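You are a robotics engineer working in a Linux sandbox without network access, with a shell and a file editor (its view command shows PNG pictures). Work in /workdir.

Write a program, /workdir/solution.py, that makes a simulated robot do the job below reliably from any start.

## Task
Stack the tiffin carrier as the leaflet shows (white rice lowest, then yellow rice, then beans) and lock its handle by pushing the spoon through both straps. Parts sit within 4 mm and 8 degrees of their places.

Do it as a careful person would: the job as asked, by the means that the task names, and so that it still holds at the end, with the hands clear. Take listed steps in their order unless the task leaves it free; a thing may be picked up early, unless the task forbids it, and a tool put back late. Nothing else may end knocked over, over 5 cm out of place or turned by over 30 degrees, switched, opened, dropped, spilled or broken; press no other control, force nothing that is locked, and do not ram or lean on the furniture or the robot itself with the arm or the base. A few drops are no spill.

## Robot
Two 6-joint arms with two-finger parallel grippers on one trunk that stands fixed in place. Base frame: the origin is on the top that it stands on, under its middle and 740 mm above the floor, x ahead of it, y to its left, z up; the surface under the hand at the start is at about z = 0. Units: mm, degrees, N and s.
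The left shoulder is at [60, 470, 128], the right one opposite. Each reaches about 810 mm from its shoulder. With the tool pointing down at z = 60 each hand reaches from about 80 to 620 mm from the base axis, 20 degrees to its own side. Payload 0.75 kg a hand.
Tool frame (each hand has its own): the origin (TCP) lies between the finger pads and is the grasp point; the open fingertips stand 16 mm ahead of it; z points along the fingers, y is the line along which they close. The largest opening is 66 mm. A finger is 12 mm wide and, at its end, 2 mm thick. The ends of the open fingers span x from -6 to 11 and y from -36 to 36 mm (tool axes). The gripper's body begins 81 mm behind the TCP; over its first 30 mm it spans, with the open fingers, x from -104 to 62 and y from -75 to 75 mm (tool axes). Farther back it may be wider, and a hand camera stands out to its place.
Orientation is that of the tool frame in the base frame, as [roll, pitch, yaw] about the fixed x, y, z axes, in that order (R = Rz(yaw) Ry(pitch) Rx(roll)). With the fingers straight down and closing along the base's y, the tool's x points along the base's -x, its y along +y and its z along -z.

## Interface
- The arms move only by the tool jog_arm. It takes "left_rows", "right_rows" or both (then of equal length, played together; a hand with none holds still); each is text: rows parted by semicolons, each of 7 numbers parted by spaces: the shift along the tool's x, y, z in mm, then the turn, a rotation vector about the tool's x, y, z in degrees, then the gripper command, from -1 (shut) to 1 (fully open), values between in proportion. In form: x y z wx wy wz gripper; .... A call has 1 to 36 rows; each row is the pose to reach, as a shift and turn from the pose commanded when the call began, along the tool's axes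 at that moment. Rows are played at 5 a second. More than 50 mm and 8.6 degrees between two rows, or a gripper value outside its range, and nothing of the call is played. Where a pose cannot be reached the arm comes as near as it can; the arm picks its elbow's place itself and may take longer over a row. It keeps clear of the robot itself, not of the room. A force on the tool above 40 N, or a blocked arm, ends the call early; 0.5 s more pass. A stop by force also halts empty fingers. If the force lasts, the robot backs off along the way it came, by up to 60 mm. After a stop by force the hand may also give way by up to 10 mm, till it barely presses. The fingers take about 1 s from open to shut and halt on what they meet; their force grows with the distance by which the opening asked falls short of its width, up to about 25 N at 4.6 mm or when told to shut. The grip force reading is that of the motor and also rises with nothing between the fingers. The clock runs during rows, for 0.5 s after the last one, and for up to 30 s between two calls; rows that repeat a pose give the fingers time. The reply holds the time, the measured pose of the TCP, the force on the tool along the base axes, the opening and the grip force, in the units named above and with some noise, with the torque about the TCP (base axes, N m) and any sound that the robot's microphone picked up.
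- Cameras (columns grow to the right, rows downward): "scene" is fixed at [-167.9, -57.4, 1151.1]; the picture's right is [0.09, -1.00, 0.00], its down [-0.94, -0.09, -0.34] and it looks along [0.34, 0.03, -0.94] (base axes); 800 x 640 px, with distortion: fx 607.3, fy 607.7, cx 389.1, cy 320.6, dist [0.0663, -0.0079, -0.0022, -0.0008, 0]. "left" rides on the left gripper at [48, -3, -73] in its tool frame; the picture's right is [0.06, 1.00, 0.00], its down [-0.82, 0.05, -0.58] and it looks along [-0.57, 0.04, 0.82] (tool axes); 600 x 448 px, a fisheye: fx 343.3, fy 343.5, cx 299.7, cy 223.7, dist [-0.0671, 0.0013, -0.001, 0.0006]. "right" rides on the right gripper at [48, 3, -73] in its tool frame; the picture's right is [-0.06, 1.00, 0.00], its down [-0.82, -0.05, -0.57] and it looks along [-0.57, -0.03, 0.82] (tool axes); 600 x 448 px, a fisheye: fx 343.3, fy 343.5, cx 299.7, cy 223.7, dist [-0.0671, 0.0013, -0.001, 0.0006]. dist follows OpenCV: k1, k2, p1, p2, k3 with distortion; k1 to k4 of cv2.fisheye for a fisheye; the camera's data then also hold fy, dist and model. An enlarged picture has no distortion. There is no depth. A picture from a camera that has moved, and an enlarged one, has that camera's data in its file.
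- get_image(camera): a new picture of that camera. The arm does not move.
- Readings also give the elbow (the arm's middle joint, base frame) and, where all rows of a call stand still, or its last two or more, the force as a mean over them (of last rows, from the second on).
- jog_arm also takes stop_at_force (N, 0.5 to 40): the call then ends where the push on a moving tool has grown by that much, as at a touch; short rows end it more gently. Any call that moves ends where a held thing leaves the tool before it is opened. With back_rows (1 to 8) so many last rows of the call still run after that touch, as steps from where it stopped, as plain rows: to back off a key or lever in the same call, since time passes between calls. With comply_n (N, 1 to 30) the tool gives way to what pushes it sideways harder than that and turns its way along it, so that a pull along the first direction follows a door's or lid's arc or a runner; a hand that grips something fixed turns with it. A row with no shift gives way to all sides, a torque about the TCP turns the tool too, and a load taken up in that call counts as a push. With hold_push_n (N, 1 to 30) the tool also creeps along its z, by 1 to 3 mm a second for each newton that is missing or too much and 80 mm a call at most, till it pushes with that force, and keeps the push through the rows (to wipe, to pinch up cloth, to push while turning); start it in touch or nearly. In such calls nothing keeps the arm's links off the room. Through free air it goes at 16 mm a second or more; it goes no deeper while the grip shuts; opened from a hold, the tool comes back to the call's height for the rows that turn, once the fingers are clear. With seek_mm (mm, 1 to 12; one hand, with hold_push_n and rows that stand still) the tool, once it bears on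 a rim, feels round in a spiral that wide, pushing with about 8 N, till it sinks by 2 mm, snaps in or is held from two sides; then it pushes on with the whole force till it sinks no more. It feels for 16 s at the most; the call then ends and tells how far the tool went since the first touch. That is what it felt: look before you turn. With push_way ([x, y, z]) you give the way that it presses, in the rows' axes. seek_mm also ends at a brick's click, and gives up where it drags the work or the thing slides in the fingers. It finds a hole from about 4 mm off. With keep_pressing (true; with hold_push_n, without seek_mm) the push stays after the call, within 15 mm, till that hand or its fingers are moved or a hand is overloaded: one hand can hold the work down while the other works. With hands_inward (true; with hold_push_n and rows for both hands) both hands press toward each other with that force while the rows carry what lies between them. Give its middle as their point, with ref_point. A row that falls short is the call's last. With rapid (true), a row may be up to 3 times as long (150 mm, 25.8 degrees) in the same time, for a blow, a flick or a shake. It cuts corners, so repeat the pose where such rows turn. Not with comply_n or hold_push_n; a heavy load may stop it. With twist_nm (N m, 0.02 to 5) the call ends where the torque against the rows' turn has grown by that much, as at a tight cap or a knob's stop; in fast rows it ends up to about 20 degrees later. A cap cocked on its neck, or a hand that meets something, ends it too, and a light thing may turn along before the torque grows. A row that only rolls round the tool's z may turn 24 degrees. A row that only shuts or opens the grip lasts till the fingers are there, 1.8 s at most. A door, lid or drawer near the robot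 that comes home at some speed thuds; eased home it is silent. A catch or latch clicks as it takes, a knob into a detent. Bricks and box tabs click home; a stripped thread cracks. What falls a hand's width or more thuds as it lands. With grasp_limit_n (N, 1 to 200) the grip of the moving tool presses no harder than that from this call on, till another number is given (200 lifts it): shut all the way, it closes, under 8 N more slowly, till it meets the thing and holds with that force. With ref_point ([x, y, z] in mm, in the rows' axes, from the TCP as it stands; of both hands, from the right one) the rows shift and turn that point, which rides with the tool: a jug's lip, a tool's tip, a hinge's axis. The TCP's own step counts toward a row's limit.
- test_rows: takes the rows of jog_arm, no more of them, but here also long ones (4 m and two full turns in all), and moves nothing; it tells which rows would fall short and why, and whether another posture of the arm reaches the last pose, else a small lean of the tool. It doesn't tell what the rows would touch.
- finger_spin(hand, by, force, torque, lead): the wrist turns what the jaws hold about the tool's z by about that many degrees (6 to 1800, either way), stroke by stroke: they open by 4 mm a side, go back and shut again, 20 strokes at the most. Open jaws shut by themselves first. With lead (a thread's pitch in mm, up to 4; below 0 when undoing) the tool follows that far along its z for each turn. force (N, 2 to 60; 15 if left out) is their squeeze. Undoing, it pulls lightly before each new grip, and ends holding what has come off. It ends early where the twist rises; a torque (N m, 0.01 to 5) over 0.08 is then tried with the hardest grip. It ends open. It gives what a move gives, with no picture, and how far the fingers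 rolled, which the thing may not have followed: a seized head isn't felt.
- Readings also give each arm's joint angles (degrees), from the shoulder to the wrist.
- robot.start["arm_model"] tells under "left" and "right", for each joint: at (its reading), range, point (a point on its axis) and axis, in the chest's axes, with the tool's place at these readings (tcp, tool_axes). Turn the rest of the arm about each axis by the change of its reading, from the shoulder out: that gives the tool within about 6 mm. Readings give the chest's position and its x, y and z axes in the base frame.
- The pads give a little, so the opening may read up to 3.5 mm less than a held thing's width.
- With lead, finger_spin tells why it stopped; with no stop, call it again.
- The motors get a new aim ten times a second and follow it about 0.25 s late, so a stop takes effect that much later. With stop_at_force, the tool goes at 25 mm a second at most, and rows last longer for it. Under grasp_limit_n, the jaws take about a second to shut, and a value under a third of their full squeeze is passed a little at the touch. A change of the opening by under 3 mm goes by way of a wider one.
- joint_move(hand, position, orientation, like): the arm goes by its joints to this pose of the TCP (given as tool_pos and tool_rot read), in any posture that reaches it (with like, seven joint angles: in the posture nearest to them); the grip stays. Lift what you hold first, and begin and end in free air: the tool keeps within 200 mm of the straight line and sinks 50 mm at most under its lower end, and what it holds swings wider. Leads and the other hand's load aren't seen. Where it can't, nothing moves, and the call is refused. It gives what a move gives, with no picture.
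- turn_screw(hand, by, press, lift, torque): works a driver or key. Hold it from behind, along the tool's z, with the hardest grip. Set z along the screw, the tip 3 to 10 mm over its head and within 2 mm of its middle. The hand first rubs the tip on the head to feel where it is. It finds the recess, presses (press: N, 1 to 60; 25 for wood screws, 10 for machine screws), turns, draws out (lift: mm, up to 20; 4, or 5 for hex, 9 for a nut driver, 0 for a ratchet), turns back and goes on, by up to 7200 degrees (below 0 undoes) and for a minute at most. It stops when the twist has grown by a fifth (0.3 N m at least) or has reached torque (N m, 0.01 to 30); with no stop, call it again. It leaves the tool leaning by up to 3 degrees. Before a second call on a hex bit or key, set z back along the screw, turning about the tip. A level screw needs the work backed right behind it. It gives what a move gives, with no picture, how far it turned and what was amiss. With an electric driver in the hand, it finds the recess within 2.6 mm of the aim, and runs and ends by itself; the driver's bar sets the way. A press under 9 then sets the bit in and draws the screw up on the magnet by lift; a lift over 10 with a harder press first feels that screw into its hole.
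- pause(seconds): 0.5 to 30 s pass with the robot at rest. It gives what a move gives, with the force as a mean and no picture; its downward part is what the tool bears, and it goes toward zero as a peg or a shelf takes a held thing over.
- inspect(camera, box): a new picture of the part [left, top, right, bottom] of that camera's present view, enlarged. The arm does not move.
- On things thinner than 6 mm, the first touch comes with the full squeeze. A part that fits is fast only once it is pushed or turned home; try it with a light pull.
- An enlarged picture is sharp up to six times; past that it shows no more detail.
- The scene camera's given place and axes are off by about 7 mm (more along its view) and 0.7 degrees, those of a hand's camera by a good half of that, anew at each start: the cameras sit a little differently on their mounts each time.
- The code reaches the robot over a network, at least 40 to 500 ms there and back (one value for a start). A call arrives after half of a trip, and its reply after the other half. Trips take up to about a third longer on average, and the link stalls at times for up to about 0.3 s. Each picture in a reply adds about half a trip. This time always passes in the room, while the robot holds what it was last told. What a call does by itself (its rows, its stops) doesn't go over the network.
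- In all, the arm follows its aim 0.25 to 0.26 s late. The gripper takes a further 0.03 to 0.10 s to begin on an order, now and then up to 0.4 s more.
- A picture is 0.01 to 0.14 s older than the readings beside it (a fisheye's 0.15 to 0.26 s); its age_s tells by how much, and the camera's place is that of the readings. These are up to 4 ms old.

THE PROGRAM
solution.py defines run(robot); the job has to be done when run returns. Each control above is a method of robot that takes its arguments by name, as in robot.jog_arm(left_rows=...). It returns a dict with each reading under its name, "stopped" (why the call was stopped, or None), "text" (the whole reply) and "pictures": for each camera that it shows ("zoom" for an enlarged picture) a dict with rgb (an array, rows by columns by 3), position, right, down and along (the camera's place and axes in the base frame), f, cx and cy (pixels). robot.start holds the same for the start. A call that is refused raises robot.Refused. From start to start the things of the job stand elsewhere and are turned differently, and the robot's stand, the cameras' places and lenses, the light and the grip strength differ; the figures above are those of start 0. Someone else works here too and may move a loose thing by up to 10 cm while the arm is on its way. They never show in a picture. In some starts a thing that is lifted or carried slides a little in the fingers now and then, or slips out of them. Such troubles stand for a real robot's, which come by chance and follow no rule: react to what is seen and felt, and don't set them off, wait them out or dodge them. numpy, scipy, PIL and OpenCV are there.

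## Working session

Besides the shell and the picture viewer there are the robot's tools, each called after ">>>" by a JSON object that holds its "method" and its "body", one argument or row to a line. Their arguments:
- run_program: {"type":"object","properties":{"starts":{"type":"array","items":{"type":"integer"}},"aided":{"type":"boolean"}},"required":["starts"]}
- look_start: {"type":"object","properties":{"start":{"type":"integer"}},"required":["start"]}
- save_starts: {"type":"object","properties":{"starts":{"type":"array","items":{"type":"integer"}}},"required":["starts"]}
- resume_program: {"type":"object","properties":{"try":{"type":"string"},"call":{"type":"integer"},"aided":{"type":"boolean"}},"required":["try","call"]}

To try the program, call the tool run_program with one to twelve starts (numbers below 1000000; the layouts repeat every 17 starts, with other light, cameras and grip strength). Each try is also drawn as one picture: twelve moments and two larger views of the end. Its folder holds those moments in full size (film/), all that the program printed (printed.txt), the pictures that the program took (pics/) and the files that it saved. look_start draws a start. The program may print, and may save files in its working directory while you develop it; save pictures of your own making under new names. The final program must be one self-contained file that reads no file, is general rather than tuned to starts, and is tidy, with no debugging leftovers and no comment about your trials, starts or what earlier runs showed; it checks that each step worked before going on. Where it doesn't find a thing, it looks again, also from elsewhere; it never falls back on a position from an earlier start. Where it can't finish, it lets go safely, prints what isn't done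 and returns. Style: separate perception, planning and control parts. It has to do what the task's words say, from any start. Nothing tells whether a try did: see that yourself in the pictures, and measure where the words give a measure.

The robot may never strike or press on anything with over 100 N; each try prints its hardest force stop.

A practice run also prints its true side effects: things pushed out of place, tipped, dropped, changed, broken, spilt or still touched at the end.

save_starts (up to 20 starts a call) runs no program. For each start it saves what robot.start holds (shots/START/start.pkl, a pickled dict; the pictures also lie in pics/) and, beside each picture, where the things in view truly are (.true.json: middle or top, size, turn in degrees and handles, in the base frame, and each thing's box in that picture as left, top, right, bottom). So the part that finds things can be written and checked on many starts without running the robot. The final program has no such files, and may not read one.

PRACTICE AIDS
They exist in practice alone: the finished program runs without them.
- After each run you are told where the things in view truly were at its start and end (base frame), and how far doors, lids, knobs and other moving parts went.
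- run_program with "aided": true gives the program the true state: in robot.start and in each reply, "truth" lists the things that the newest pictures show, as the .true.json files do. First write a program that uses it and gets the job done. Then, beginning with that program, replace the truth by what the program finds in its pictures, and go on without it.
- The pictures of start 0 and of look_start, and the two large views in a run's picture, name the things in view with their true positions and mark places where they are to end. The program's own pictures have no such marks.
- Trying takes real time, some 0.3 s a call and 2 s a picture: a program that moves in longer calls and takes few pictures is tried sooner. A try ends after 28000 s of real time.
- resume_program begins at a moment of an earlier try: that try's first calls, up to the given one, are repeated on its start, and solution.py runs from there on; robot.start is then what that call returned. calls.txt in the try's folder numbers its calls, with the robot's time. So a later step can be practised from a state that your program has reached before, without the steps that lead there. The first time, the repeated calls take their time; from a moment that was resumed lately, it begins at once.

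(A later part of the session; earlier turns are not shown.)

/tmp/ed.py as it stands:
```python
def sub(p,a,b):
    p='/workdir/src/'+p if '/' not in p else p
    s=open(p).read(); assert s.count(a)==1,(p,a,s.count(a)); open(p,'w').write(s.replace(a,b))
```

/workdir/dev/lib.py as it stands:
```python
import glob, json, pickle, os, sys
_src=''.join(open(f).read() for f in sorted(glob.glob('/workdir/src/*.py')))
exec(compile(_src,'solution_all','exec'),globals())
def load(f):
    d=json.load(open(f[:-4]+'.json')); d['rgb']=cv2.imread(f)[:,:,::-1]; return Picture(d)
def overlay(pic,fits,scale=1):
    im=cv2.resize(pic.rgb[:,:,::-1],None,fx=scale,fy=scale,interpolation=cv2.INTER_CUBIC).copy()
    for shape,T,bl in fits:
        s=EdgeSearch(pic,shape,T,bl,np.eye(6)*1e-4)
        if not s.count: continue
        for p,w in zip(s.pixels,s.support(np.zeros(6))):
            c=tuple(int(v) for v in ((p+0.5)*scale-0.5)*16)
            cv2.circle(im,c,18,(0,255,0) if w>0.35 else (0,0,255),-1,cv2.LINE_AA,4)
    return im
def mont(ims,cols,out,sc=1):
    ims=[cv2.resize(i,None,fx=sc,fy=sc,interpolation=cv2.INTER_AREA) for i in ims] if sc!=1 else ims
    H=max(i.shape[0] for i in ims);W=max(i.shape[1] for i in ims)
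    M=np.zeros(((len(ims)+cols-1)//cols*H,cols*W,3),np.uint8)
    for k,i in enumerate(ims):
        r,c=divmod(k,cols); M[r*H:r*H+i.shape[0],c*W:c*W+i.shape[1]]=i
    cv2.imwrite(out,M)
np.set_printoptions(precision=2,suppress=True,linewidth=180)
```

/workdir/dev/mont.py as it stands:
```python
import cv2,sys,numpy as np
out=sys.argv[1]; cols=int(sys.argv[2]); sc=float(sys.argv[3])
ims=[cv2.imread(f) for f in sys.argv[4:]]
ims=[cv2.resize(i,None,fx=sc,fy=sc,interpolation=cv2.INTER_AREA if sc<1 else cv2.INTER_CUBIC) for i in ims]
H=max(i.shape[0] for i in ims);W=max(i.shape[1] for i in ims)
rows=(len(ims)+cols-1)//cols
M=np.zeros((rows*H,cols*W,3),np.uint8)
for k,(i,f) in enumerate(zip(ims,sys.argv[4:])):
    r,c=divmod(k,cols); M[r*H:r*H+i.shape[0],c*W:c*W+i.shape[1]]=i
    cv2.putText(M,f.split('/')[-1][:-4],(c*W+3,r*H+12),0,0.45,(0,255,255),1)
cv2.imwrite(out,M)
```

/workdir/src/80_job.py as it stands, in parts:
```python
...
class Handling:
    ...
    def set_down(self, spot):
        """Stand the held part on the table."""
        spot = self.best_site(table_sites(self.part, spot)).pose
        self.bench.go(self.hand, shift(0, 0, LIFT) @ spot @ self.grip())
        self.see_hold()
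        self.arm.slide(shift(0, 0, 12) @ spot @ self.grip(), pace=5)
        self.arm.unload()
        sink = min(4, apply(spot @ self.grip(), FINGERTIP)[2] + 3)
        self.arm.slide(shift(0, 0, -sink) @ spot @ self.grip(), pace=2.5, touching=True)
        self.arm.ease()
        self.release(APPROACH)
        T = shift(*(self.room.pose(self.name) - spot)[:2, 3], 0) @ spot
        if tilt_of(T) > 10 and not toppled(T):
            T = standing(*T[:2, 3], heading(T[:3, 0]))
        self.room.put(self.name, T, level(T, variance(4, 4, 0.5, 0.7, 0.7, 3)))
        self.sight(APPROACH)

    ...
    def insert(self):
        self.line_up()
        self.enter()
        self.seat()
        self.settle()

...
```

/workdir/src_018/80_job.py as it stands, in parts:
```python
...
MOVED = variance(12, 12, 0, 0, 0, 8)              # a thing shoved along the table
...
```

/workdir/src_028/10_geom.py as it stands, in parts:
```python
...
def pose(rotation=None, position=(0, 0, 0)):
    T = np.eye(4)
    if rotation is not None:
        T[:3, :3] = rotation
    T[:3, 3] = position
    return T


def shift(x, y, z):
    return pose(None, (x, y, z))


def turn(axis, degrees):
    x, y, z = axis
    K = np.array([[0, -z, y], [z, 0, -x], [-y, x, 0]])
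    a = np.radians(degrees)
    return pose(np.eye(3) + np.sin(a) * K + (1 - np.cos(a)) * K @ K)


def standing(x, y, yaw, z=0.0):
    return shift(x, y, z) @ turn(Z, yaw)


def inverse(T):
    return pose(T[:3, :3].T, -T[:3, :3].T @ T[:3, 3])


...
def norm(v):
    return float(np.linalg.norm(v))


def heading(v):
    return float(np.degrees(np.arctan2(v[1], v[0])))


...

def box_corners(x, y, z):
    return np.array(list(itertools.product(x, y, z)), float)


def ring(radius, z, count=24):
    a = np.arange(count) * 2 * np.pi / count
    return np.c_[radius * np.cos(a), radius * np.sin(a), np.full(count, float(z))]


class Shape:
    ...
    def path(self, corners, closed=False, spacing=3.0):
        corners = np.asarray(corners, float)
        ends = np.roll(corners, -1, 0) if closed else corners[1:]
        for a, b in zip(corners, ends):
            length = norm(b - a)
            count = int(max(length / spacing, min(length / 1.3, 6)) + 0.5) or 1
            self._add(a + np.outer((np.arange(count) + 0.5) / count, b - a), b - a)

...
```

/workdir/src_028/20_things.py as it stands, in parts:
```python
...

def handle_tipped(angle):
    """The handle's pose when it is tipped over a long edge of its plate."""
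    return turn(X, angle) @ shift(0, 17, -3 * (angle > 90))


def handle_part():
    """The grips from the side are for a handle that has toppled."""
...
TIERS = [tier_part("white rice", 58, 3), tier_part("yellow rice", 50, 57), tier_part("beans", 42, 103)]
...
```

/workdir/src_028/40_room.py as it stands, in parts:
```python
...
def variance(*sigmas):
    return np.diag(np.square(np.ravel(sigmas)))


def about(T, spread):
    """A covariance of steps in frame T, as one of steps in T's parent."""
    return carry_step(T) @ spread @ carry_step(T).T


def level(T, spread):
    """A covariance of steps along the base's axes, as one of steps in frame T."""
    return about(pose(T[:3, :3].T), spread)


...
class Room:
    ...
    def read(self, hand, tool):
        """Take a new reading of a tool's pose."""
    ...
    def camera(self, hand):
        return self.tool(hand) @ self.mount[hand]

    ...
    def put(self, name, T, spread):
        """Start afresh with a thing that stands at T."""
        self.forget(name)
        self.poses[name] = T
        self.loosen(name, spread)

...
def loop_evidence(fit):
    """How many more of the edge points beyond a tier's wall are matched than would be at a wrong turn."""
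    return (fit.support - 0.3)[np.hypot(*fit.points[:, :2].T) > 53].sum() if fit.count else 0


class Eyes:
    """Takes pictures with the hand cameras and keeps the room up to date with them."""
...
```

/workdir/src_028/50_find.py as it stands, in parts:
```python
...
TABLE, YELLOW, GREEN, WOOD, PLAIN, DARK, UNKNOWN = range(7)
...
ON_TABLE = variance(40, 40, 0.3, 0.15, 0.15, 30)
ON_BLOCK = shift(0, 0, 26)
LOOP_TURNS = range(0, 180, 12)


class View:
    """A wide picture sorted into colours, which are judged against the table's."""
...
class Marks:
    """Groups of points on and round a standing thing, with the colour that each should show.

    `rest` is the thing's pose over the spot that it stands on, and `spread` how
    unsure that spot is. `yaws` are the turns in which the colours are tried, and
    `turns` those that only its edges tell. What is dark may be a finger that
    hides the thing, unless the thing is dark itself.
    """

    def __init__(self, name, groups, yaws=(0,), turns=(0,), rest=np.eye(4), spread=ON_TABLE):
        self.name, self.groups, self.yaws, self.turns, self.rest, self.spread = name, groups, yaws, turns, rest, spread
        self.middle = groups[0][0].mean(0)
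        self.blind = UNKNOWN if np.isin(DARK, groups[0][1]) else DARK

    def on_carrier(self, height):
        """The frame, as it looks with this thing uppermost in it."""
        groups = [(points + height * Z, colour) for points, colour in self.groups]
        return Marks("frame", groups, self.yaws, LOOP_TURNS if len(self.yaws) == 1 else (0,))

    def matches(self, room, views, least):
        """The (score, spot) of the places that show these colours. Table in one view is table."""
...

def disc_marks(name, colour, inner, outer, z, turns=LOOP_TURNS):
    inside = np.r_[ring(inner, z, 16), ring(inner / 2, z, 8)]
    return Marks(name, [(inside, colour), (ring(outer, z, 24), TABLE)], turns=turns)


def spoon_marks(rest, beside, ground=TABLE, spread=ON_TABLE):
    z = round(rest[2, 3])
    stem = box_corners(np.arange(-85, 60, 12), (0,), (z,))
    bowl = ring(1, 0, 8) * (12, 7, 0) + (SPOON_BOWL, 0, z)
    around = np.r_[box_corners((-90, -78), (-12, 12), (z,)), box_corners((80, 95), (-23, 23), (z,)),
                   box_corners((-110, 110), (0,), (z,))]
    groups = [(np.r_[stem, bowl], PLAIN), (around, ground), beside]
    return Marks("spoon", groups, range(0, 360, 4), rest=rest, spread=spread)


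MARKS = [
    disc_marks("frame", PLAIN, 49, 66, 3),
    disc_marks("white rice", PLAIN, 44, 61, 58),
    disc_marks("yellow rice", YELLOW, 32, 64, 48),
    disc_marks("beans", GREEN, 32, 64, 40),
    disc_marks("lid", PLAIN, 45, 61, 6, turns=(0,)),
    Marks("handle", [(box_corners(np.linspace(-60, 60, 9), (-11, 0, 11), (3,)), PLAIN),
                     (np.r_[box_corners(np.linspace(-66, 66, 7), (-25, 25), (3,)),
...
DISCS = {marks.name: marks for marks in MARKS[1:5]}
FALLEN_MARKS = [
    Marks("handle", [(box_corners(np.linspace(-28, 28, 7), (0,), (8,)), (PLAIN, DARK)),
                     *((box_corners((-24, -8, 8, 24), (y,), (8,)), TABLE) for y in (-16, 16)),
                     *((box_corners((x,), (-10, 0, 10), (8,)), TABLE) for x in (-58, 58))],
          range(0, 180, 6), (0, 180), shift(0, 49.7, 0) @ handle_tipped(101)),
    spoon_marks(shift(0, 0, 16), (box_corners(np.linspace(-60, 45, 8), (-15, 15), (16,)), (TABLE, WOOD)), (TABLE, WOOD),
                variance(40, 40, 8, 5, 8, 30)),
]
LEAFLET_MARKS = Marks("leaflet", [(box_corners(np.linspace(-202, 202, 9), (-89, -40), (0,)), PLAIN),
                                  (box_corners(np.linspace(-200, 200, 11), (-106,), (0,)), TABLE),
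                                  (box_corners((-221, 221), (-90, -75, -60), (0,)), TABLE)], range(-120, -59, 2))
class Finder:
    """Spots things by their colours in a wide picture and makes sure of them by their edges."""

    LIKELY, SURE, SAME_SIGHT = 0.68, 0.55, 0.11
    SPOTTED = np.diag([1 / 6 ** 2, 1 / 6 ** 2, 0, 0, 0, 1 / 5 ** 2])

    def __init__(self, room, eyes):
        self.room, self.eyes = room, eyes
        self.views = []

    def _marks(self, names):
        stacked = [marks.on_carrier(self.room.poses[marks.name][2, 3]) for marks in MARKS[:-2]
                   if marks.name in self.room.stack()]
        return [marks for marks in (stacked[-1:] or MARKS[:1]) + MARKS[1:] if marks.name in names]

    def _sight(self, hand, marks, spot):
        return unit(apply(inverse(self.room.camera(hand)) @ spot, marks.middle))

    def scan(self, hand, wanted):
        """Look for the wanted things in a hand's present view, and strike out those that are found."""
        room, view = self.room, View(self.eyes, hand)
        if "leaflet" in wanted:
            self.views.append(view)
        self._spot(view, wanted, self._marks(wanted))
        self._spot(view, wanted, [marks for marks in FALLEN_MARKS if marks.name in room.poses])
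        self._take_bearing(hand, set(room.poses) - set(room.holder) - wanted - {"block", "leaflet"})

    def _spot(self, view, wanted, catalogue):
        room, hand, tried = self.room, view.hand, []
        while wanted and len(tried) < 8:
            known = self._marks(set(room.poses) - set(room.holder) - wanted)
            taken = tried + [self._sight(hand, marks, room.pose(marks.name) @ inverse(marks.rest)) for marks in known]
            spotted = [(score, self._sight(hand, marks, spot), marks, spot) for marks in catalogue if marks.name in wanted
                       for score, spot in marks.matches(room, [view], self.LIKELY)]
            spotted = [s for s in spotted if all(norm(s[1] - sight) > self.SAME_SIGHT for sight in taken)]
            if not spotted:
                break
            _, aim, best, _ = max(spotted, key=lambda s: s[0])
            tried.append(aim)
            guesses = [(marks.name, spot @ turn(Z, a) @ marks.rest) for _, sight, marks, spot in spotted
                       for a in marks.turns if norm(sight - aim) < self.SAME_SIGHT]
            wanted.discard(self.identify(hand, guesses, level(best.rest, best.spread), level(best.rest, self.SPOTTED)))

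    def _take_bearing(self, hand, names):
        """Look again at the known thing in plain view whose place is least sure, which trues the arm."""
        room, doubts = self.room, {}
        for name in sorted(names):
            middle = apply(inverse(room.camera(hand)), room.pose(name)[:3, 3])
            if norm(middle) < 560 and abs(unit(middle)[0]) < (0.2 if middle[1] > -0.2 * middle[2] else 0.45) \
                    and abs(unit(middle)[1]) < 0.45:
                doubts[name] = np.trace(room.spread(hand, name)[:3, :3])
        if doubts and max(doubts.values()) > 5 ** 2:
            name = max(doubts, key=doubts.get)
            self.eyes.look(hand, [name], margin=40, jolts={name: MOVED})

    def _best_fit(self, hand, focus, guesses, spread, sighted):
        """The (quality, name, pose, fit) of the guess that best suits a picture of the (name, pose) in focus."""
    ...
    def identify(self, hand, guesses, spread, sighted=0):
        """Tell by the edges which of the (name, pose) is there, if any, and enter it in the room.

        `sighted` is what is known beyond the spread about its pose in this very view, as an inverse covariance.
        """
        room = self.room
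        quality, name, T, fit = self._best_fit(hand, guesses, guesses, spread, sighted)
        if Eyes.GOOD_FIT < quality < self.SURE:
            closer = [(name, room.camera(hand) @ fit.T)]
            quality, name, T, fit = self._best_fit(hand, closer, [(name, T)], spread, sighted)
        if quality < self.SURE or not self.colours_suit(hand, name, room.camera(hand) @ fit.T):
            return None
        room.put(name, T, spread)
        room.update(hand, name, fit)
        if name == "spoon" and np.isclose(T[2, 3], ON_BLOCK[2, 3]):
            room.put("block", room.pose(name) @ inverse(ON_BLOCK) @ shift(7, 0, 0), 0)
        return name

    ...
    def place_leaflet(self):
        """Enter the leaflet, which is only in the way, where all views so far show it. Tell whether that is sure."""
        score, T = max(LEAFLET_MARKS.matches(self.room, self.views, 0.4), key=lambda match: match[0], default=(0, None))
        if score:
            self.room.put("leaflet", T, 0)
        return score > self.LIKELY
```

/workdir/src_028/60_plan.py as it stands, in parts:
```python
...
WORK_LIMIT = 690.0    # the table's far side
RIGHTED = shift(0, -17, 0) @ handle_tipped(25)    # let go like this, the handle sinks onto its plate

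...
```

```bash
cd /workdir; sed -n 250,560p src/80_job.py; cat /tmp/tlean2.py; cat dev/faults.py
```

```text
        if name not in seen:
            raise Trouble(f"the {name} is not to be seen in the carrier")
        if self.part is LID and not self.bench.finder.colours_suit(self.watcher, name, room.pose(name)):
            raise Trouble("the lid does not cover the beans")
        if self.sits() and not fell:
            room.hand_over(name, "frame")
        return name in room.stack()

    def rise(self):
        self.arm.lift(max(STRAP_TOP + 25 - self.room.tool(self.hand)[2, 3], 15), pace=10)

    # After trouble

    def withdraw(self):
        """Draw the held part out of the carrier by strides, but let go of it if the carrier comes along."""
        room, strides = self.room, [np.eye(4)]
        for leg in self.way_out():
            strides += [shift(*leg * share) @ strides[-1] for share in np.linspace(0, 1, int(norm(leg) / 30) + 2)[1:]]
        if self.home is None:
            self.post_watcher(Site([room.pose("frame") @ stride @ self.in_carrier() for stride in strides[::-1]], BACK_OFF))
        self.frame_stands()
        T = self.in_carrier()
        for stride in strides[1:]:
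            tool = room.tool(self.hand)
            self.move(stride @ T, pace=5)
            if stride is not strides[-1] and not self.frame_stands(8):
                self.arm.slide(tool, pace=5)
                self.release(BACK_OFF)
                raise Trouble(f"the {self.name} catches in the carrier")

    def recover(self):
        """Get the hand clear and the part standing where it is known to be."""
        room, name = self.room, self.name
        self.retreats += 1
        if self.holds() and self.retreats <= 2:
            if self.way_out():
                self.withdraw()
            return self.set_down(self.spot)
        if self.holds():
            self.lower()
        fell = self.arm.load == name
        if fell:
            self.release(BACK_OFF)
        self.rise()
        T, guesses = room.pose(name), []
        if norm(self.in_carrier()[:2, 3]) < 190 and T[2, 3] > 1:
            guesses = [(name, room.pose("frame") @ guess) for guess in self.lodgings()]
            if any(self.bench.finder.identify(hand, guesses, self.LODGED) for hand in (self.hand, self.watcher)):
                with contextlib.suppress(Trouble):
                    return self.in_place(fell)
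        room.put(name, standing(*T[:2, 3], heading(T[:3, 0])), MOVED)
        self.bench.search(name, guesses, self.LODGED)

    def lower(self):
        """Bring the held part down on whatever is below it."""
        drop = self.room.skin(self.name)[:, 2].min()
        with contextlib.suppress(Trouble):
            self.arm.slide(shift(0, 0, -drop) @ self.room.tool(self.hand), pace=5, touching=True, stop_at_force=10)

    def abandon(self):
        """Let go of the part where it is safe."""
        while self.holds():
            with contextlib.suppress(Trouble):
                self.recover()


class Threading(Handling):
    """A tier, the lid or the handle goes down between and over the straps."""

    def at(self, z):
        return shift(0, 0, z - self.part.seat) @ self.home

    def tolerance(self, across, along, height, tilt, yaw):
        """For the lid any turn will do, and its axes are not those of the straps."""
        return (across, across, height, tilt, tilt, 90) if self.part is LID else (across, along, height, 1.3 * tilt, tilt, yaw)

    def thread(self):
        """Bring the part over the ends of the straps. If it lands on one, aim off by what it has drifted."""
        entry, aside = self.part.entry, np.zeros(2)
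        eyelets = shift(0, 0, STRAP_TOP - entry)
        for _ in range(6):
            above, below = (shift(*aside, 0) @ self.at(z) for z in (entry + 5, entry - 13))
            self.move(above, pace=4)
            self.steer(above, self.tolerance(0.9, 1.8, 2.5, 1.5, 1.8), eyelets)
            self.move(below, pace=3, touching=True)
            self.watch()
            if apply(self.in_carrier(), ring(56, 0))[:, 2].max() < entry - 4:
                return
            aside = np.clip(aside - 0.6 * (self.in_carrier() @ eyelets)[:2, 3], -2, 2)
        for hand in HANDS:
            self.room.loosen((hand, "offset"), Room.OFFSET)
        raise Trouble(f"the {self.name} does not go over the straps")

    def enter(self):
        entry, seat = self.part.entry, self.part.seat
        self.steer(self.at(STRAP_TOP + 9), self.tolerance(1.5, 3, 3.5, 1.5, 2.7))
        self.thread()
        for z in np.linspace(entry - 13, seat + 8, int((entry - seat + 20) / 42) + 1)[1:-1]:
            self.move(self.at(z), pace=5)
            self.steer(self.at(z), self.tolerance(1.5, 1.5, 5, 2, 2.7), tries=2)

    def seat(self):
        seat = self.part.seat
        for _ in range(3):
            self.move(self.at(seat + 8), pace=5)
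            self.steer(self.at(seat + 8), self.tolerance(1.2, 1.2, 4, 2, 2.7), tries=3)
            self.arm.unload()
            self.move(self.at(seat - 3), pace=2.5, touching=True)
            self.watch()
            if self.in_carrier()[2, 3] < seat + 2.5:
                return

    def regrip(self):
        return self.grip()

    def sits(self):
        T = self.in_carrier()
        return (norm(T[:2, 3]) < 3.5 and abs(T[2, 3] - self.part.seat) < 1.8 and tilt_of(T) < 2
                and abs(wrap(heading(T[:3, 0]), 360 / len(self.part.turns))) < 8)

    def way_out(self):
        """The straight legs by which the part comes free of the carrier, if it is in there."""
        place = self.in_carrier()[:3, 3]
        return [(STRAP_TOP + 18 - place[2]) * Z] if norm(place[:2]) < 75 and place[2] < STRAP_TOP + 10 else []

    def lodgings(self):
        """Where the part may have come to rest in the carrier: caught on the straps, or askew on what is below."""
        seat = self.part.seat
        askew = itertools.product(range(-90, 91, 15), range(0, 360 // len(self.part.turns), 30))
        return ([shift(0, 0, z) for z in np.arange(seat, STRAP_TOP + 5, 10)]
                + [standing(0, y, yaw, seat + 2) for y, yaw in askew])


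class Locking(Handling):
    """The spoon, held by its stem, goes through the holes of both straps, and is pushed home by its bowl."""

    ASKEW = variance(0, 0, 4, 1.5, 2, 0)
    LODGED = variance(8, 7, 3, 6, 4, 4)
    TIP = shift(SPOON_TIP, 0, 0)
    STRIDE, END = 28.0, SPOON_TIP + SPOON_HOME

    def at(self, x, above=0.0):
        """The spoon's pose with its tip that far before the carrier's axis."""
        share = (x - self.END) / (SPOON_WAIT - self.END)
        return shift(0, 0, above) @ self.home @ from_step(share * to_step(inverse(self.home) @ self.start))

    def tip(self):
        """The tip, from the middle of the line through both holes."""
        return apply(shift(SPOON_HOME, 0, 0) @ inverse(self.home) @ self.in_carrier(), self.TIP[:3, 3])

    def on_line(self, across, above):
        return (np.abs(self.tip()[1:]) < (across, above)).all()

    def guided(self):
        return self.home is not None and self.tip()[0] < STRAP_IN - 10 and self.on_line(4, 3)

    def widths(self, grip):
        return BOWL_WIDTHS if by_bowl(grip) else self.part.widths

    def focus(self):
        skin = self.room.skin(self.name)
        return np.r_[skin[SPOON.shape.skin[:, 0] < 0], apply(self.room.pose("frame"), STRAP_TIPS)]

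    def push(self, x, pace=3):
        """Move the tip on to x, and tell whether it got there with the carrier standing still."""
        top = apply(self.room.pose("frame"), (0, 0, HOLE_LOW))
        self.move(self.at(x), pace=pace)
        self.watch()
        shove = norm(apply(self.room.pose("frame"), (0, 0, HOLE_LOW)) - top)
        if shove < 3.5:
            return self.tip()[0] < x + 5
        self.shoved += shove
        if self.shoved > 20:
            raise Trouble("the spoon pushes the carrier along")
        return False

    def aim(self, x, above=0.0, tries=5):
        return self.steer(self.at(x, above), (2.2, 1.5, 0.9 + above / 4, 6, 0.9, 1.2), self.TIP, tries, own=True)

    def mount_ledge(self):
        """Bring the tip from well above onto the end of the handle's plate, which lies before the first hole."""
        self.move(self.at(PLATE_END + 7, 4), pace=4)
        self.aim(PLATE_END + 7, 4)
        self.move(self.at(STRAP_OUT + 5, 4), pace=3)

    def pierce(self, face):
        """Bring the tip through the strap whose near side is at x = face."""
        for _ in range(8):
            if self.tip()[0] > PLATE_END or (face > 0 and self.tip()[2] < -3.5):
                self.mount_ledge()
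            elif (self.aim(face + 4) or self.on_line(2.8, 2.3)) and self.push(face - 8) and self.on_line(5, 4):
                return
            else:
                self.move(self.at(face + 5, 1), pace=3)
            self.watch()
        raise Trouble("the spoon does not go through the strap")

    def advance(self, x):
        """Slide the spoon on through the holes that it is in, a stride at a time."""
        for _ in range(10):
            goal = max(self.tip()[0] - self.STRIDE, x)
            if not self.push(goal, pace=4):
                self.aim(self.tip()[0] + 8, tries=3)
            elif goal == x:
                return
        raise Trouble("the spoon sticks")

    def enter(self):
        self.watch()
        self.pierce(STRAP_OUT)
        self.advance(-STRAP_IN + 8)
        self.pierce(-STRAP_IN)

    def seat(self):
        if by_bowl(self.grip()):
            self.advance(self.END)
            self.steer(self.at(self.END, -1), (1.2, 3, 3, 8, 3, 3))

    def regrip(self):
        return shift(*((SPOON_BOWL, 0, -8) - apply(self.planned, FINGERTIP))) @ self.planned

    def sits(self):
        return any((np.abs(self.miss(turn(Z, a) @ shift(SPOON_HOME, 0, SPOON.seat))) < (3, 3.5, 3.5, 15, 4, 4)).all()
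                   for a in (0, 180))

    def way_out(self):
        T = self.in_carrier()
        tip, outward = apply(T, self.TIP[:3, 3]), unit(T[:3, 0] * [1, 1, 0])
        depth = STRAP_OUT + 5 - tip @ outward
        back = T[:3, 0] * max(depth, 0) / (T[:3, 0] @ outward)
        inside = -14 < depth < 170 and abs(np.cross(outward, tip)[2]) < 40 and 35 < (tip + back)[2] < STRAP_TOP + 5
        return [back, 24 * outward + 8 * Z * (tilt_of(T) > 8)] if inside else []

    def lodgings(self):
        """The spoon may lie on the plate, hang in a hole, or stand on its bowl against a strap."""
        tips = [shift(x, 0, SPOON.seat) for x in range(-90, -19, 14)]
        tips += [shift(STRAP_OUT - 1, 0, HOLE_LOW + 4) @ turn(Y, angle) @ shift(-depth, 0, 0)
                 for angle in (22, 31, 40, 49) for depth in range(8, 110, 14)]
        tips += [shift(STRAP_OUT + 3, 0, 2 - 2 * SPOON_TIP * np.sin(np.radians(angle))) @ turn(Y, angle)
                 for angle in range(12, 58, 4)]
        return [turn(Z, 180 * (self.in_carrier()[0, 0] < 0)) @ tip @ inverse(self.TIP) for tip in tips]

    def recover(self):
        """A spoon that is through both straps stays there, and is taken anew by its bowl."""
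        if self.home is not None and self.tip()[0] < -STRAP_OUT and self.on_line(8, 8):
            lying = self.home @ shift(self.tip()[0] - self.END, 0, -2)
            if self.arm.load:
                self.release(BACK_OFF)
            self.frame_stands()
            lying = self.room.pose("frame") @ lying
            self.arm.slide(lying @ self.regrip() @ shift(0, 0, -45), pace=5)
            if self.bench.finder.identify(self.hand, [(self.name, lying)], self.LODGED):
                return self.settle()
        return super().recover()


# ----------------------------------------------------------------------------
# Control: the job
# ----------------------------------------------------------------------------

def add_part(bench, part):
    """Bring one part from the table into the carrier, by way of another spot if need be."""
    room, handling, failed, stuck, dead_ends = bench.room, None, [], False, 0
    spot = room.pose(part.name)
    for _ in range(12):
        try:
            if handling:
                handling.recover()
            elif stuck:
                bench.search(part.name, [(part.name, room.pose(part.name))], Handling.LODGED)
            handling, stuck = None, False
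            if part.name not in room.stack():
                T = room.pose(part.name)
                if T[2, 3] < 30 and (tilt_of(T) < 4 or toppled(T)) and norm((T - room.pose("frame"))[:2, 3]) > 110:
                    spot = T
                transfer, last = GripPlanner(part, room.things(but=[part.name]), failed).next_transfer(
                    table_sites(part, T), carrier_sites(part, room.pose("frame")))
                failed.append(transfer)
                handling = (Locking if part is SPOON else Threading)(bench, part, transfer.hand, spot)
                handling.pick(transfer)
                handling.insert() if last else handling.set_down(transfer.target.pose)
                handling = None
                failed.clear()
        except Trouble as trouble:
            print(f"Trouble with the {part.name}: {trouble}")
            stuck = handling is None
            dead_ends += stuck or isinstance(trouble, Lost)
        if part.name in room.stack():
            return
        if dead_ends == 3:
            break
    if handling:
        handling.abandon()
    raise Trouble(f"the {part.name} could not be brought into the carrier")


def run(robot):
    bench = Bench(robot)
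    try:
        for hand in HANDS:
            bench.eyes.calibrate(hand)
        bench.survey(set(SHAPES) - {"block"})
        for part in PARTS:
            add_part(bench, part)
    except Trouble as trouble:
        print("Giving up:", trouble)
    for hand in HANDS:
        with contextlib.suppress(Trouble):
            bench.park(hand)
    missing = [part.name for part in PARTS if part.name not in bench.room.stack()]
    print("Not in the carrier: " + ", ".join(missing) if missing else "The carrier is stacked and locked.")
import sys,time; sys.path.insert(0,'/tmp')
from lastpics import *
def ctx(d,n):
    fits=pickle.load(open(d+'/log.pkl','rb'))[0]
    return min(fits,key=lambda f:abs(f['n']-n)),fits
def test(run,n,name,mouth,label=''):
    d='/workdir/runs/'+run; m=picmap(d); pic=load(m[n]); f,fits=ctx(d,n)
    # true camera from the nearest fit of the same hand, else the given pose
    cam=pic.given_pose
    same=[g for g in fits if norm(tool_pose(g['hand'],g['read'][g['hand']])[:3,3]-cam[:3,3])<100]
    if same:
        g=min(same,key=lambda g:abs(g['n']-n)); 
        if abs(g['n']-n)<3: cam=g['cam']
    back=inverse(cam); h=SHAPES[name].high[2]
    bl=[(SHAPES[k],back@T,0.6) for k,T in f['poses'].items() if k not in(name,'leaflet','block')]
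    res=[]; t0=time.time()
    for tilt,way in [(0,0)]+[(t,w) for t,c in ((20,6),(38,9)) for w in np.arange(c)*360/c]:
      for yaw in (0,90):
        T=shift(*mouth)@turn(Z,way)@turn(X,tilt)@turn(Z,yaw-way)@shift(0,0,-h)
        sp=about(shift(0,0,h),variance(8,8,14,7,7,15))+variance(3,3,3,1,1,1)
        g=Fit([pic],SHAPES[name],back@T,sp,bl); res.append((g.quality if g.count>100 else 0,g,T,sp))
    res.sort(key=lambda r:-r[0]); q,g,T,sp=res[0]
    print(run,n,f'{time.time()-t0:.0f}s',[round(r[0],2) for r in res[:6]],apply(cam@g.T,(0,0,h/2)),round(tilt_of(cam@g.T)),end=' -> ')
    G=sorted((Fit([pic],SHAPES[name],back@T@turn(Z,a),sp,bl) for a in range(0,180,12)),key=lambda g:-g.quality); g=G[0]
    print([round(r.quality,2) for r in G[:4]],apply(cam@g.T,(0,0,h/2)),round(tilt_of(cam@g.T)),round(heading((cam@g.T)[:3,0])))
    return overlay(pic,[(SHAPES[name],g.T,bl)])
ims=[test('028_start2048',72,'white rice',(380,82,70)),test('028_start2048',73,'white rice',(380,82,70)),test('028_start2048',79,'white rice',(380,82,70)),
 test('028_start2048',79,'white rice',(270,142,70)),
 test('028_start2050',244,'beans',(211,66,160)),test('028_start2050',253,'beans',(211,66,160)),test('028_start2050',259,'beans',(211,66,160)),test('028_start2050',247,'beans',(211,66,160))]
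mont(ims,4,'/tmp/m.png',0.6)

# ======== development only: parts let fall at random on their way ========
def _rng():
    if 'rng' not in _S: _S['rng']=np.random.default_rng(int(_S['job'].eyes.lens['left'].rgb.sum())%100000)
    return _S['rng']
def _arm_fault(self,r,x,transfer):
    done=_S.setdefault('dropped',[])
    _S['armed']=None
    if done.count(self.name)<(2 if self.part is SPOON else 1) and _rng().random()<0.75: _S['armed']=[self.name,_rng().uniform(0,_rng().choice([250,600]))]
_wrap(Handling,'pick',after=_arm_fault)
_wrap(Handling,'steer',before=lambda *a,**k:_S.update(armed=None))
_wrap(Handling,'recover',before=lambda *a,**k:_S.update(armed=None))
def _play(self,commands,_f=Arm._play,**o):
    armed=_S.get('armed')
    if armed and self.load==armed[0] and len(commands)>4:
        last=self.command
        for k,T in enumerate(commands):
            armed[1]-=norm(((T-last)@self.room.poses[self.load])[:3,3]); last=T
            if armed[1]<0:
                name=armed[0]; _S['armed']=None; _S['dropped'].append(name)
                wide=(self.room.opening[self.hand]+16)/33-1
                seq=[(C,self.jaws) for C in commands[:k]]+[(C,wide) for C in (commands[k:]+commands[-1:]*3)[:3]]
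                seq=seq+[(seq[-1][0],wide),(seq[-1][0],-1),(seq[-1][0],-1)]
                rows=";".join(" ".join(f"{v:.3f}" for v in (*to_step(inverse(self.command)@C),j)) for C,j in seq)
                reply=self.robot.jog_arm(**{self.hand+'_rows':rows}); self.room.read_reply(reply); self.hangs_free=False; self._resume(reply)
                p=self.room.pose(name)[:3,3]; d=norm((p-self.room.pose('frame')[:3,3])[:2])
                log('== FAULT',name,p,f'{d:.0f}'); print(f'FAULT {name} z{p[2]:.0f} d{d:.0f}')
                raise Trouble('inj')
    return _f(self,commands,**o)
Arm._play=_play
def _stats(self,r,x,*a):
    if self.part in TIERS:
        log('== own colours',self.name,*[_colours(self.bench.finder,h,self.name,self.room.pose(self.name)) for h in (self.watcher,self.hand)])
_wrap(Handling,'in_place',after=_stats)
```

```bash
cd /workdir; cat dev/suffix.py; cat /tmp/lastpics.py; cat /tmp/ed.py; cat /tmp/t1031.py
```

```text
# ======== development only ========
import pickle, time as _time, traceback
np.set_printoptions(precision=1, suppress=True, linewidth=200)
_NAMES={'tiffin carrier frame':'frame','deep tiffin tier':'white rice','medium tiffin tier':'yellow rice','shallow tiffin tier':'beans','tiffin lid':'lid','carrier handle':'handle','locking spoon':'spoon','spoon block':'block','leaflet':'leaflet'}
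_S=dict(n=0,t=0,truth={},fresh={},file=None,fits=[],moves=[],job=None)
def log(*a):
    if _S['file'] is None: _S['file']=open('log.txt','w')
    print(f"[{_S['n']:3d} {_S['t']:5.0f}]",*a,file=_S['file'],flush=True)
class _Spy:
    def __init__(s,robot):
        s._r=robot; s.start=robot.start; s.Refused=robot.Refused; s._note(robot.start)
    def _note(s,r):
        _S['t']=r.get('time',_S['t'])
        if r.get('truth') is not None:
            tr=r['truth']; tr=tr if isinstance(tr,list) else sum(tr.values(),[])
            _S['fresh']={_NAMES.get(o['name'],o['name']):o for o in tr}; _S['truth'].update(_S['fresh'])
    def __getattr__(s,k):
        f=getattr(s._r,k)
        def g(**kw):
            r=f(**kw); _S['n']+=1; s._note(r); _S['last']=r
            if r.get('stopped'): log('STOPPED',r['text'][:600])
            elif 'out of reach' in r.get('text',''): log('STOPPED',[l for l in r['text'].split('\n') if 'out of reach' in l],len(str(kw).split(';')))
            elif 'sound' in r and r['sound']: log('SOUND',r['sound'])
            return r
        return g
def _wrap(cls,name,before=None,after=None):
    f=getattr(cls,name)
    def g(self,*a,**k):
        x=before(self,*a,**k) if before else None
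        r=f(self,*a,**k)
        if after: after(self,r,x,*a,**k)
        return r
    setattr(cls,name,g)
def _overlay(pic,fit,ok):
    if not hasattr(pic,'im'): pic.im=pic.rgb[:,:,::-1].copy()
    if fit.count:
        px=pic.project(apply(fit.T,fit.points))
        for p,w in zip(px,fit.support):
            cv2.circle(pic.im,tuple(int(v) for v in p*16),14,((0,255,0) if ok else (255,255,0)) if w>0.35 else (0,0,255),-1,cv2.LINE_AA,4)
    cv2.putText(pic.im,str(_S['n']),(4,16),0,0.55,(0,255,255),1)
    cv2.imwrite(f"ov_{_S['n']:03d}.jpg",pic.im,[1,88])
def _fit_after(self,fit,x,hand,name,picture,spread,rival=None):
    if rival is not None: return
    room=self; guess=inverse(room.camera(hand))@room.pose(name); d=to_step(inverse(guess)@fit.T)
    if room is not _S['job'].room:
        _S.setdefault('trials',[]).append((fit.quality,name,fit,picture))
        if not _S.get('ident'): log(f'   wide {hand[0]} {name:11s} q{fit.quality:.2f} n{fit.count:3d} d{d}'); _S['trials']=[]
        return
    log(f"   fit {hand[0]} {name:11s} q{fit.quality:.2f} n{fit.count:3d} d{d} sd{np.sqrt(np.diag(spread))}")
    _overlay(picture,fit,fit.quality>=Eyes.GOOD_FIT)
    _S['fits'].append(dict(n=_S['n'],hand=hand,name=name,guess=guess,T=fit.T,q=fit.quality,count=fit.count,info=fit.information,spread=spread,
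        cam=room.camera(hand),read=dict(room.q),poses={n:room.pose(n) for n in room.poses},holder=dict(room.holder),joints={h:room.joints(h) for h in HANDS},opening=dict(room.opening),truth=_S['fresh']))
_wrap(Room,'fit',after=_fit_after)
def _follow_after(self,r,x,path,touching=False,**k):
    room=self.room; want=path[-1]-x; got=room.joints(self.hand)-x
    e=to_step(inverse(pose(None,tool_pose(self.hand,path[-1])[:3,3]))@pose(None,room.tool(self.hand)[:3,3]))[:3]
    L=_S['last']
    with np.printoptions(precision=2):
        log(f" move {self.hand[0]} {len(path):2d} want{want} miss{got-want} xyz{e.round(1)} sag{self.sag} F{np.round(L[self.hand+'_wrist_force'])} w{L[self.hand+'_grip_width']}")
    _S['moves'].append(dict(n=_S['n'],hand=self.hand,want=want,got=got,q=room.q[self.hand],sag=self.sag,slack=self.slack,load=self.load,touching=touching,last=path[-1]-(path[-2] if len(path)>1 else x)))
_wrap(Arm,'follow',before=lambda s,*a,**k:s.room.joints(s.hand),after=_follow_after)
_wrap(Arm,'set_jaws',after=lambda s,r,x,o:log(' jaws',s.hand,o,'->',r))
def _true_rel(name):
    a,b=_S['truth'].get('frame'),_S['fresh'].get(name)
    if not a or not b: return ''
    F=standing(a['centre'][0],a['centre'][1],a['yaw'])
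    return f"true c{apply(inverse(F),b['centre'])} yaw{wrap(b['yaw']-a['yaw'],180):.0f} tilt{b['tilt']}"
def _watch_after(self,r,x,own=True):
    part=self.part; T=self.in_carrier(); c=(part.shape.low+part.shape.high)/2*[0,0,1]
    e=Rotation.from_matrix(T[:3,:3]).as_euler('xyz',degrees=True); e[2]=wrap(e[2],180)
    F=self.room.pose('frame'); f=_S['truth'].get('frame')
    log(f"  WATCH {part.name} est c{apply(T,c)} rpy{e} z{T[2,3]:.1f} "+(f"tip{self.tip()} " if part is SPOON and self.home is not None else '')+f"{_true_rel(part.name)} F{F[:2,3]}"+(f"{f['centre'][:2]}t{f['tilt']}" if f else ''))
_wrap(Handling,'watch',after=_watch_after)
_wrap(Handling,'in_place',after=lambda s,r,x,*a:(_watch_after(s,r,x),log('== in_place',s.name,r)))
for _c,_ns in ((Handling,('pick','insert','set_down','release','post_watcher','steer','recover','withdraw','close_on','line_up')),(Bench,('park','search')),(Threading,('seat',)),(Locking,('pierce','mount_ledge','advance','seat'))):
    for _n in _ns: _wrap(_c,_n,before=lambda s,*a,_n=_n,**k:log('==',_n,getattr(s,'name',''),*[v for v in a if isinstance(v,(str,float))]))
_wrap(GripPlanner,'next_transfer',after=lambda s,r,x,*a:log('== plan',s.part.name,r[0].hand,f'cost {r[0].cost:.1f} tilt {180-tilt_of(r[0].grip):.0f} at',apply(r[0].grip,FINGERTIP),'last',r[1],r[0].target.pose[:3,3]))
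_wrap(Bench,'__init__',after=lambda s,r,x,robot:_S.update(job=s))
_wrap(Trouble,'__init__',after=lambda s,r,x,*a:log('== TROUBLE',*a))
def _truth_pose(name):
    o=_S['truth'][name]; c=o['centre']
    return standing(c[0],c[1],o['yaw'],c[2]+3 if name=='spoon' else 0)
def _identify_after(self,r,x,hand,rivals,*a):
    tr=_S.pop('trials',[]); out=''; _S['ident']=False
    for n in {t[1] for t in tr}:
        q=sorted([t for t in tr if t[1]==n],key=lambda t:-t[0]); out+=f" {n}: n{q[0][2].count} "+' '.join(f'{t[0]:.2f}' for t in q[:4])
    log('== identify',r,rivals[0][1][:2,3],out)
    if tr: t=max(tr,key=lambda t:t[0]); _overlay(t[3],t[2],r)
_wrap(Finder,'identify',before=lambda *a:_S.update(ident=True),after=_identify_after)
def _leaf_after(self,r,x):
    room=self.room
    log('== leaflet',sorted(round(float(m[0]),2) for m in LEAFLET_MARKS.matches(room,self.views,0.5)))
    log('== found',{n:[round(float(v),1) for v in (*room.pose(n)[:3,3],heading(room.pose(n)[:3,0]))] for n in room.poses})
    log('== offsets',room.offset)
    if _STOP=='survey': raise Trouble('survey only')
_wrap(Finder,'place_leaflet',after=_leaf_after)
_wrap(Eyes,'_find_loops',after=lambda s,r,x,h,n,p,f:log('== loops',h,n,f'{loop_evidence(f):.0f} -> {loop_evidence(r):.0f} q{f.quality:.2f} -> {r.quality:.2f}',to_step(inverse(f.T)@r.T)))
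def _colours(s,h,name,T):
    if name not in DISCS: return ''
    z=DISCS[name].middle[2]; seen=View(s.eyes,h).at(apply(inverse(s.room.camera(h))@T,np.r_[ring(30,z),ring(15,z)]))
    return np.bincount(seen,minlength=7)
_wrap(Finder,'colours_suit',after=lambda s,r,x,h,n,T:n in DISCS and log('== colours',h,n,r,'' if r else _colours(s,h,n,T)))
_STOP=None
_run=run
def run(robot):
    t0=_time.time()
    try: _run(_Spy(robot))
    except Exception: print(traceback.format_exc()[-900:]); log(traceback.format_exc())
    pickle.dump((_S['fits'],_S['moves']),open('log.pkl','wb'))
    print(f"calls {_S['n']} sim {_S['t']:.0f}s real {_time.time()-t0:.0f}s")
import sys; sys.path.insert(0,'/workdir/dev')
from lib import *
def picmap(d):
    ns=[int(l.split()[0]) for l in open(d+'/calls.txt') if 'inspect' in l or 'get_image' in l]
    return dict(zip(ns,sorted(glob.glob(d+'/pics/*.png'))[3:]))
if __name__=='__main__':
    import subprocess
    fs=[]
    for a in sys.argv[3:]:
        r,ns=a.split(':'); m=picmap('/workdir/runs/'+r)
        fs+=[m[int(n)] if n[0]!='o' else f'/workdir/runs/{r}/ov_{int(n[1:]):03d}.jpg' for n in ns.split(',')]
    subprocess.run(['python3','/workdir/dev/mont.py','/tmp/m.png',sys.argv[1],sys.argv[2]]+fs)
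def sub(p,a,b):
    p='/workdir/src/'+p if '/' not in p else p
    s=open(p).read(); assert s.count(a)==1,(p,a,s.count(a)); open(p,'w').write(s.replace(a,b))
import sys; sys.path.insert(0,'/workdir/dev')
from truth import *
import time
P=layout(11)
F=standing(333,190,11); P['frame']=F; P['white rice']=F@shift(0,0,3); P['yellow rice']=F@shift(0,0,57); P['beans']=standing(393,326,-93)
part=TIERS[2]
ob=[(SHAPES[n],T) for n,T in P.items() if n!=part.name]+[(STAND,np.eye(4))]
gp=GripPlanner(part,ob); t0=time.time()
src,tg=table_sites(part,P[part.name]),carrier_sites(part,P['frame'])
c,t=gp.direct(src,tg); print(c,t and (t.hand,180-tilt_of(t.grip),apply(t.source.pose@t.grip,FINGERTIP)),time.time()-t0)
c,t=gp.relay(src,tg); print(c,t and (t.hand,180-tilt_of(t.grip),apply(t.source.pose@t.grip,FINGERTIP)),time.time()-t0)
```

```bash
cd /workdir; cat > /tmp/e1.py <<'EOF'
import sys; sys.path.insert(0,'/tmp')
from ed import sub
F='50_find.py'
sub(F,'''ON_BLOCK = shift(0, 0, 26)
LOOP_TURNS = range(0, 180, 12)
''','''ON_BLOCK = shift(0, 0, 26)
LOOP_TURNS = [turn(Z, a) for a in range(0, 180, 12)]
AS_IT_IS = [np.eye(4)]
TOPPLED = shift(0, 22.6, 0) @ turn(X, 102) @ shift(0, 15.6, -30.2)    # the handle, on the knees of two legs
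''')
sub(F,'''    """Groups of points on and round a standing thing, with the colour that each should show.

    `rest` is the thing's pose over the spot that it stands on, and `spread` how
    unsure that spot is. `yaws` are the turns in which the colours are tried, and
    `turns` those that only its edges tell. What is dark may be a finger that
    hides the thing, unless the thing is dark itself.
    """

    def __init__(self, name, groups, yaws=(0,), turns=(0,), rest=np.eye(4), spread=ON_TABLE):
        self.name, self.groups, self.yaws, self.turns, self.rest, self.spread = name, groups, yaws, turns, rest, spread
        self.middle = groups[0][0].mean(0)
''','''    """Groups of points on and round a thing, with the colour that each should show.

    `yaws` are the turns in which the colours are tried. `rests` are the poses that
    the thing may have over the spot that they show, which only its edges tell apart.
    `spread` is how unsure such a pose is in the room, and `sighted` how sure it is
    in the view that shows it. What is dark may be a finger that hides the thing,
    unless the thing is dark itself.
    """

    LIKELY = 0.68

    def __init__(self, name, groups, yaws=(0,), rests=AS_IT_IS, spread=ON_TABLE):
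        self.name, self.groups, self.yaws, self.rests = name, groups, yaws, rests
        self.spread = level(rests[0], spread)
        self.sighted = level(rests[0], np.diag([1 / 6 ** 2, 1 / 6 ** 2, 0, 0, 0, 1 / 5 ** 2]))
        self.middle = groups[0][0].mean(0)
''')
sub(F,"LOOP_TURNS if len(self.yaws) == 1 else (0,))","LOOP_TURNS if len(self.yaws) == 1 else AS_IT_IS)")
sub(F,'''def disc_marks(name, colour, inner, outer, z, turns=LOOP_TURNS):
    inside = np.r_[ring(inner, z, 16), ring(inner / 2, z, 8)]
    return Marks(name, [(inside, colour), (ring(outer, z, 24), TABLE)], turns=turns)
''','''def disc(colour, inner, outer, z):
    return [(np.r_[ring(inner, z, 16), ring(inner / 2, z, 8)], colour), (ring(outer, z, 24), TABLE)]


class LeaningMarks(Marks):
    """A round part that has fallen on or against something, with its top at about the height z."""

    LIKELY = 0.4
    TILTS = [(0, 0)] + [(tilt, way) for tilt, step in ((20, 60), (38, 40)) for way in range(0, 360, step)]

    def __init__(self, name, colour, z):
        top = shift(0, 0, DISCS[name].middle[2])
        rests = [shift(0, 0, z) @ turn(Z, way) @ turn(X, tilt) @ turn(Z, yaw - way) @ inverse(top)
                 for tilt, way in self.TILTS for yaw in ((0,) if name == "lid" else (0, 90))]
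        super().__init__(name, disc(colour, 34, 68, z), rests=rests)
        self.spread = about(top, variance(40, 40, 40, 30, 30, 30))
        self.sighted = np.linalg.inv(about(top, variance(8, 8, 14, 7, 7, 15)))
''')
sub(F,'''range(0, 360, 4), rest=rest, spread=spread)''','''range(0, 360, 4), [rest], spread)''')
sub(F,'''    disc_marks("frame", PLAIN, 49, 66, 3),
    disc_marks("white rice", PLAIN, 44, 61, 58),
    disc_marks("yellow rice", YELLOW, 32, 64, 48),
    disc_marks("beans", GREEN, 32, 64, 40),
    disc_marks("lid", PLAIN, 45, 61, 6, turns=(0,)),
''','''    Marks("frame", disc(PLAIN, 49, 66, 3), rests=LOOP_TURNS),
    Marks("white rice", disc(PLAIN, 44, 61, 58), rests=LOOP_TURNS),
    Marks("yellow rice", disc(YELLOW, 32, 64, 48), rests=LOOP_TURNS),
    Marks("beans", disc(GREEN, 32, 64, 40), rests=LOOP_TURNS),
    Marks("lid", disc(PLAIN, 45, 61, 6)),
''')
sub(F,'''          range(0, 180, 6), (0, 180), shift(0, 49.7, 0) @ handle_tipped(101)),
''','''          range(0, 180, 6), [TOPPLED, turn(Z, 180) @ TOPPLED], variance(40, 40, 4, 7, 1, 30)),
''')
sub(F,'''                variance(40, 40, 8, 5, 8, 30)),
]''','''                variance(40, 40, 8, 5, 8, 30)),
    *(LeaningMarks(name, marks.groups[0][1], z) for name, marks in DISCS.items() for z in range(20, 181, 40)
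      if z > marks.middle[2] - 10),
]''')
sub(F,'''    LIKELY, SURE, SAME_SIGHT = 0.68, 0.55, 0.11
    SPOTTED = np.diag([1 / 6 ** 2, 1 / 6 ** 2, 0, 0, 0, 1 / 5 ** 2])
''','''    SURE, SAME_SIGHT = 0.55, 0.11
    TUMBLE = 250.0    # how far a part gets when it falls
''')
sub(F,'''        self._spot(view, wanted, self._marks(wanted))
        self._spot(view, wanted, [marks for marks in FALLEN_MARKS if marks.name in room.poses])
''','''        self._spot(view, wanted, self._standing)
        self._spot(view, wanted, self._fallen)
''')
s=open('/workdir/src/'+F).read()
a=s.index('    def _spot(self, view, wanted, catalogue):'); b=s.index('    def _take_bearing')
s=s[:a]+'''    def _sightings(self, view, catalogue):
        """The (score, line of sight, marks, spot) of whatever shows the colours of some of the marks."""
        return [(score, self._sight(view.hand, marks, spot), marks, spot) for marks in catalogue
                for score, spot in marks.matches(self.room, [view], marks.LIKELY)]

    def _apart(self, sightings, sights):
        return [s for s in sightings if all(norm(s[1] - sight) > self.SAME_SIGHT for sight in sights)]

    def _standing(self, view, wanted):
        """Sightings of things that stand on the table, and not where another is known to be."""
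        room = self.room
        known = [self._sight(view.hand, marks, room.pose(marks.name) @ inverse(marks.rests[0]))
                 for marks in self._marks(set(room.poses) - set(room.holder) - wanted)]
        return self._apart(self._sightings(view, self._marks(wanted)), known)

    def _fallen(self, view, wanted):
        """Sightings of parts that have fallen, and may have landed on others or knocked them aside."""
        lost = {name: self.room.pose(name) for name in wanted if name in self.room.poses}
        return [s for s in self._sightings(view, [marks for marks in FALLEN_MARKS if marks.name in lost])
                if norm((s[3] - lost[s[2].name])[:2, 3]) < self.TUMBLE]

    def _spot(self, view, wanted, sightings):
        """Take a close look at one sighting after another, the best first."""
        tried = []
        while wanted and len(tried) < 8:
            spotted = self._apart(sightings(view, wanted), tried)
            if not spotted:
                break
            _, aim, best, _ = max(spotted, key=lambda s: s[0])
            tried.append(aim)
            guesses = [(marks.name, spot @ rest) for _, sight, marks, spot in spotted
                       for rest in marks.rests if norm(sight - aim) < self.SAME_SIGHT]
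            wanted.discard(self.identify(view.hand, guesses, best.spread, best.sighted))

'''+s[b:]
open('/workdir/src/'+F,'w').write(s)
sub(F,'''        if Eyes.GOOD_FIT < quality < self.SURE:
            closer = [(name, room.camera(hand) @ fit.T)]
            quality, name, T, fit = self._best_fit(hand, closer, [(name, T)], spread, sighted)
''','''        tier = any(name == part.name for part in TIERS)
        if quality > Eyes.GOOD_FIT and (quality < self.SURE or tier and loop_evidence(fit) < 0):
            closer = [(name, room.camera(hand) @ fit.T)]
            guesses = [(name, T @ turned) for turned in (LOOP_TURNS if tier else AS_IT_IS)]
            quality, name, T, fit = self._best_fit(hand, closer, guesses, spread, sighted)
''')
sub(F,"return score > self.LIKELY","return score > Marks.LIKELY")
sub('20_things.py','''def handle_tipped(angle):
    """The handle's pose when it is tipped over a long edge of its plate."""
    return turn(X, angle) @ shift(0, 17, -3 * (angle > 90))


''','')
sub('60_plan.py','RIGHTED = shift(0, -17, 0) @ handle_tipped(25)    #','RIGHTED = shift(0, -17, 0) @ turn(X, 25) @ shift(0, 17, 0)    #')
sub('10_geom.py','''def box_corners(''','''def flat(T):
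    """The pose of a thing that has come down from T to stand on the table."""
    return standing(*T[:2, 3], heading(T[:3, 0]))


def box_corners(''')
sub('80_job.py',"            T = standing(*T[:2, 3], heading(T[:3, 0]))\n","            T = flat(T)\n")
sub('80_job.py',"room.put(name, standing(*T[:2, 3], heading(T[:3, 0])), MOVED)","room.put(name, flat(T), MOVED)")
sub('80_job.py',"                    spot = T\n","                    spot = flat(T) if part.name in DISCS else T\n")
EOF
python3 /tmp/e1.py; ./build.sh; grep -n "==" runs/028_start2048/log.txt | sed -n 1,60p | cut -c1-200 | tail -42
```

```text
2497 solution.py
33:[ 34    46] == park  left
37:[ 37    48] == park  left
40:[ 40    51] == park  left
42:[ 42    54] == leaflet [0.97]
43:[ 42    54] == found {'yellow rice': [356.3, 472.8, 0.1, -8.1], 'frame': [274.4, 142.9, -0.1, 103.0], 'handle': [250.4, 304.9, -0.1, 15.6], 'beans': [466.9, 123.5, 0.0, 29.3], 'lid': [311.6, -246.5
44:[ 42    54] == offsets {'left': array([-0.1, -0.2,  0.5,  1.4,  0.3,  1.7]), 'right': array([-0.2,  0. ,  0.4,  1.4, -0.4, -0.9])}
45:[ 42    54] == plan white rice left cost 1.8 tilt 0 at [-4.6 50.9 41. ] last True [274.4 142.9   2.9]
46:[ 42    54] == pick white rice
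47:[ 42    54] == park  right
53:[ 47    73] == close_on white rice
61:[ 54    80] == insert white rice
62:[ 54    80] == line_up white rice
63:[ 54    80] == post_watcher white rice
71:[ 62   103] == FAULT white rice [356.  119.2 224.8] 85
72:[ 62   103] == TROUBLE inj
73:[ 62   103] == recover white rice
74:[ 62   103] == release white rice 24.0
78:[ 66   108] == identify None [274.5 142.8]  white rice: n236 0.35 0.35 0.34 0.34
79:[ 68   108] == identify None [274.5 142.8]  white rice: n304 0.46 0.45 0.18 0.17
80:[ 68   108] == search  white rice
81:[ 68   108] == park  left
86:[ 72   136] == loops right beans -8 -> -8 q0.46 -> 0.46 [0. 0. 0. 0. 0. 0.]
87:[ 73   136] == identify None [274.5 142.8]  white rice: n231 0.41 0.18 0.18 0.18
88:[ 73   136] == park  right
94:[ 78   165] == loops left beans -9 -> 12 q0.53 -> 0.59 [-0.   0.  -0.   0.1  0.1  2.7]
95:[ 79   165] == identify None [274.5 142.8]  white rice: n297 0.32 0.30 0.30 0.30
96:[ 79   165] == park  right
100:[ 83   190] == park  right
103:[ 86   192] == park  right
106:[ 89   195] == park  right
109:[ 92   198] == park  right
111:[ 94   200] == park  left
114:[ 97   208] == park  left
116:[ 99   210] == park  left
119:[102   213] == park  left
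122:[105   215] == park  left
124:[108   218] == identify None [  0. -20.]  white rice: n191 0.12 0.09 0.07 0.06
125:[108   218] == park  right
128:[111   227] == park  right
130:[113   230] == park  right
133:[116   232] == park  right
135:[119   235] == identify None [20. 30.]  white rice: n289 0.11 0.11 0.11 0.10
```

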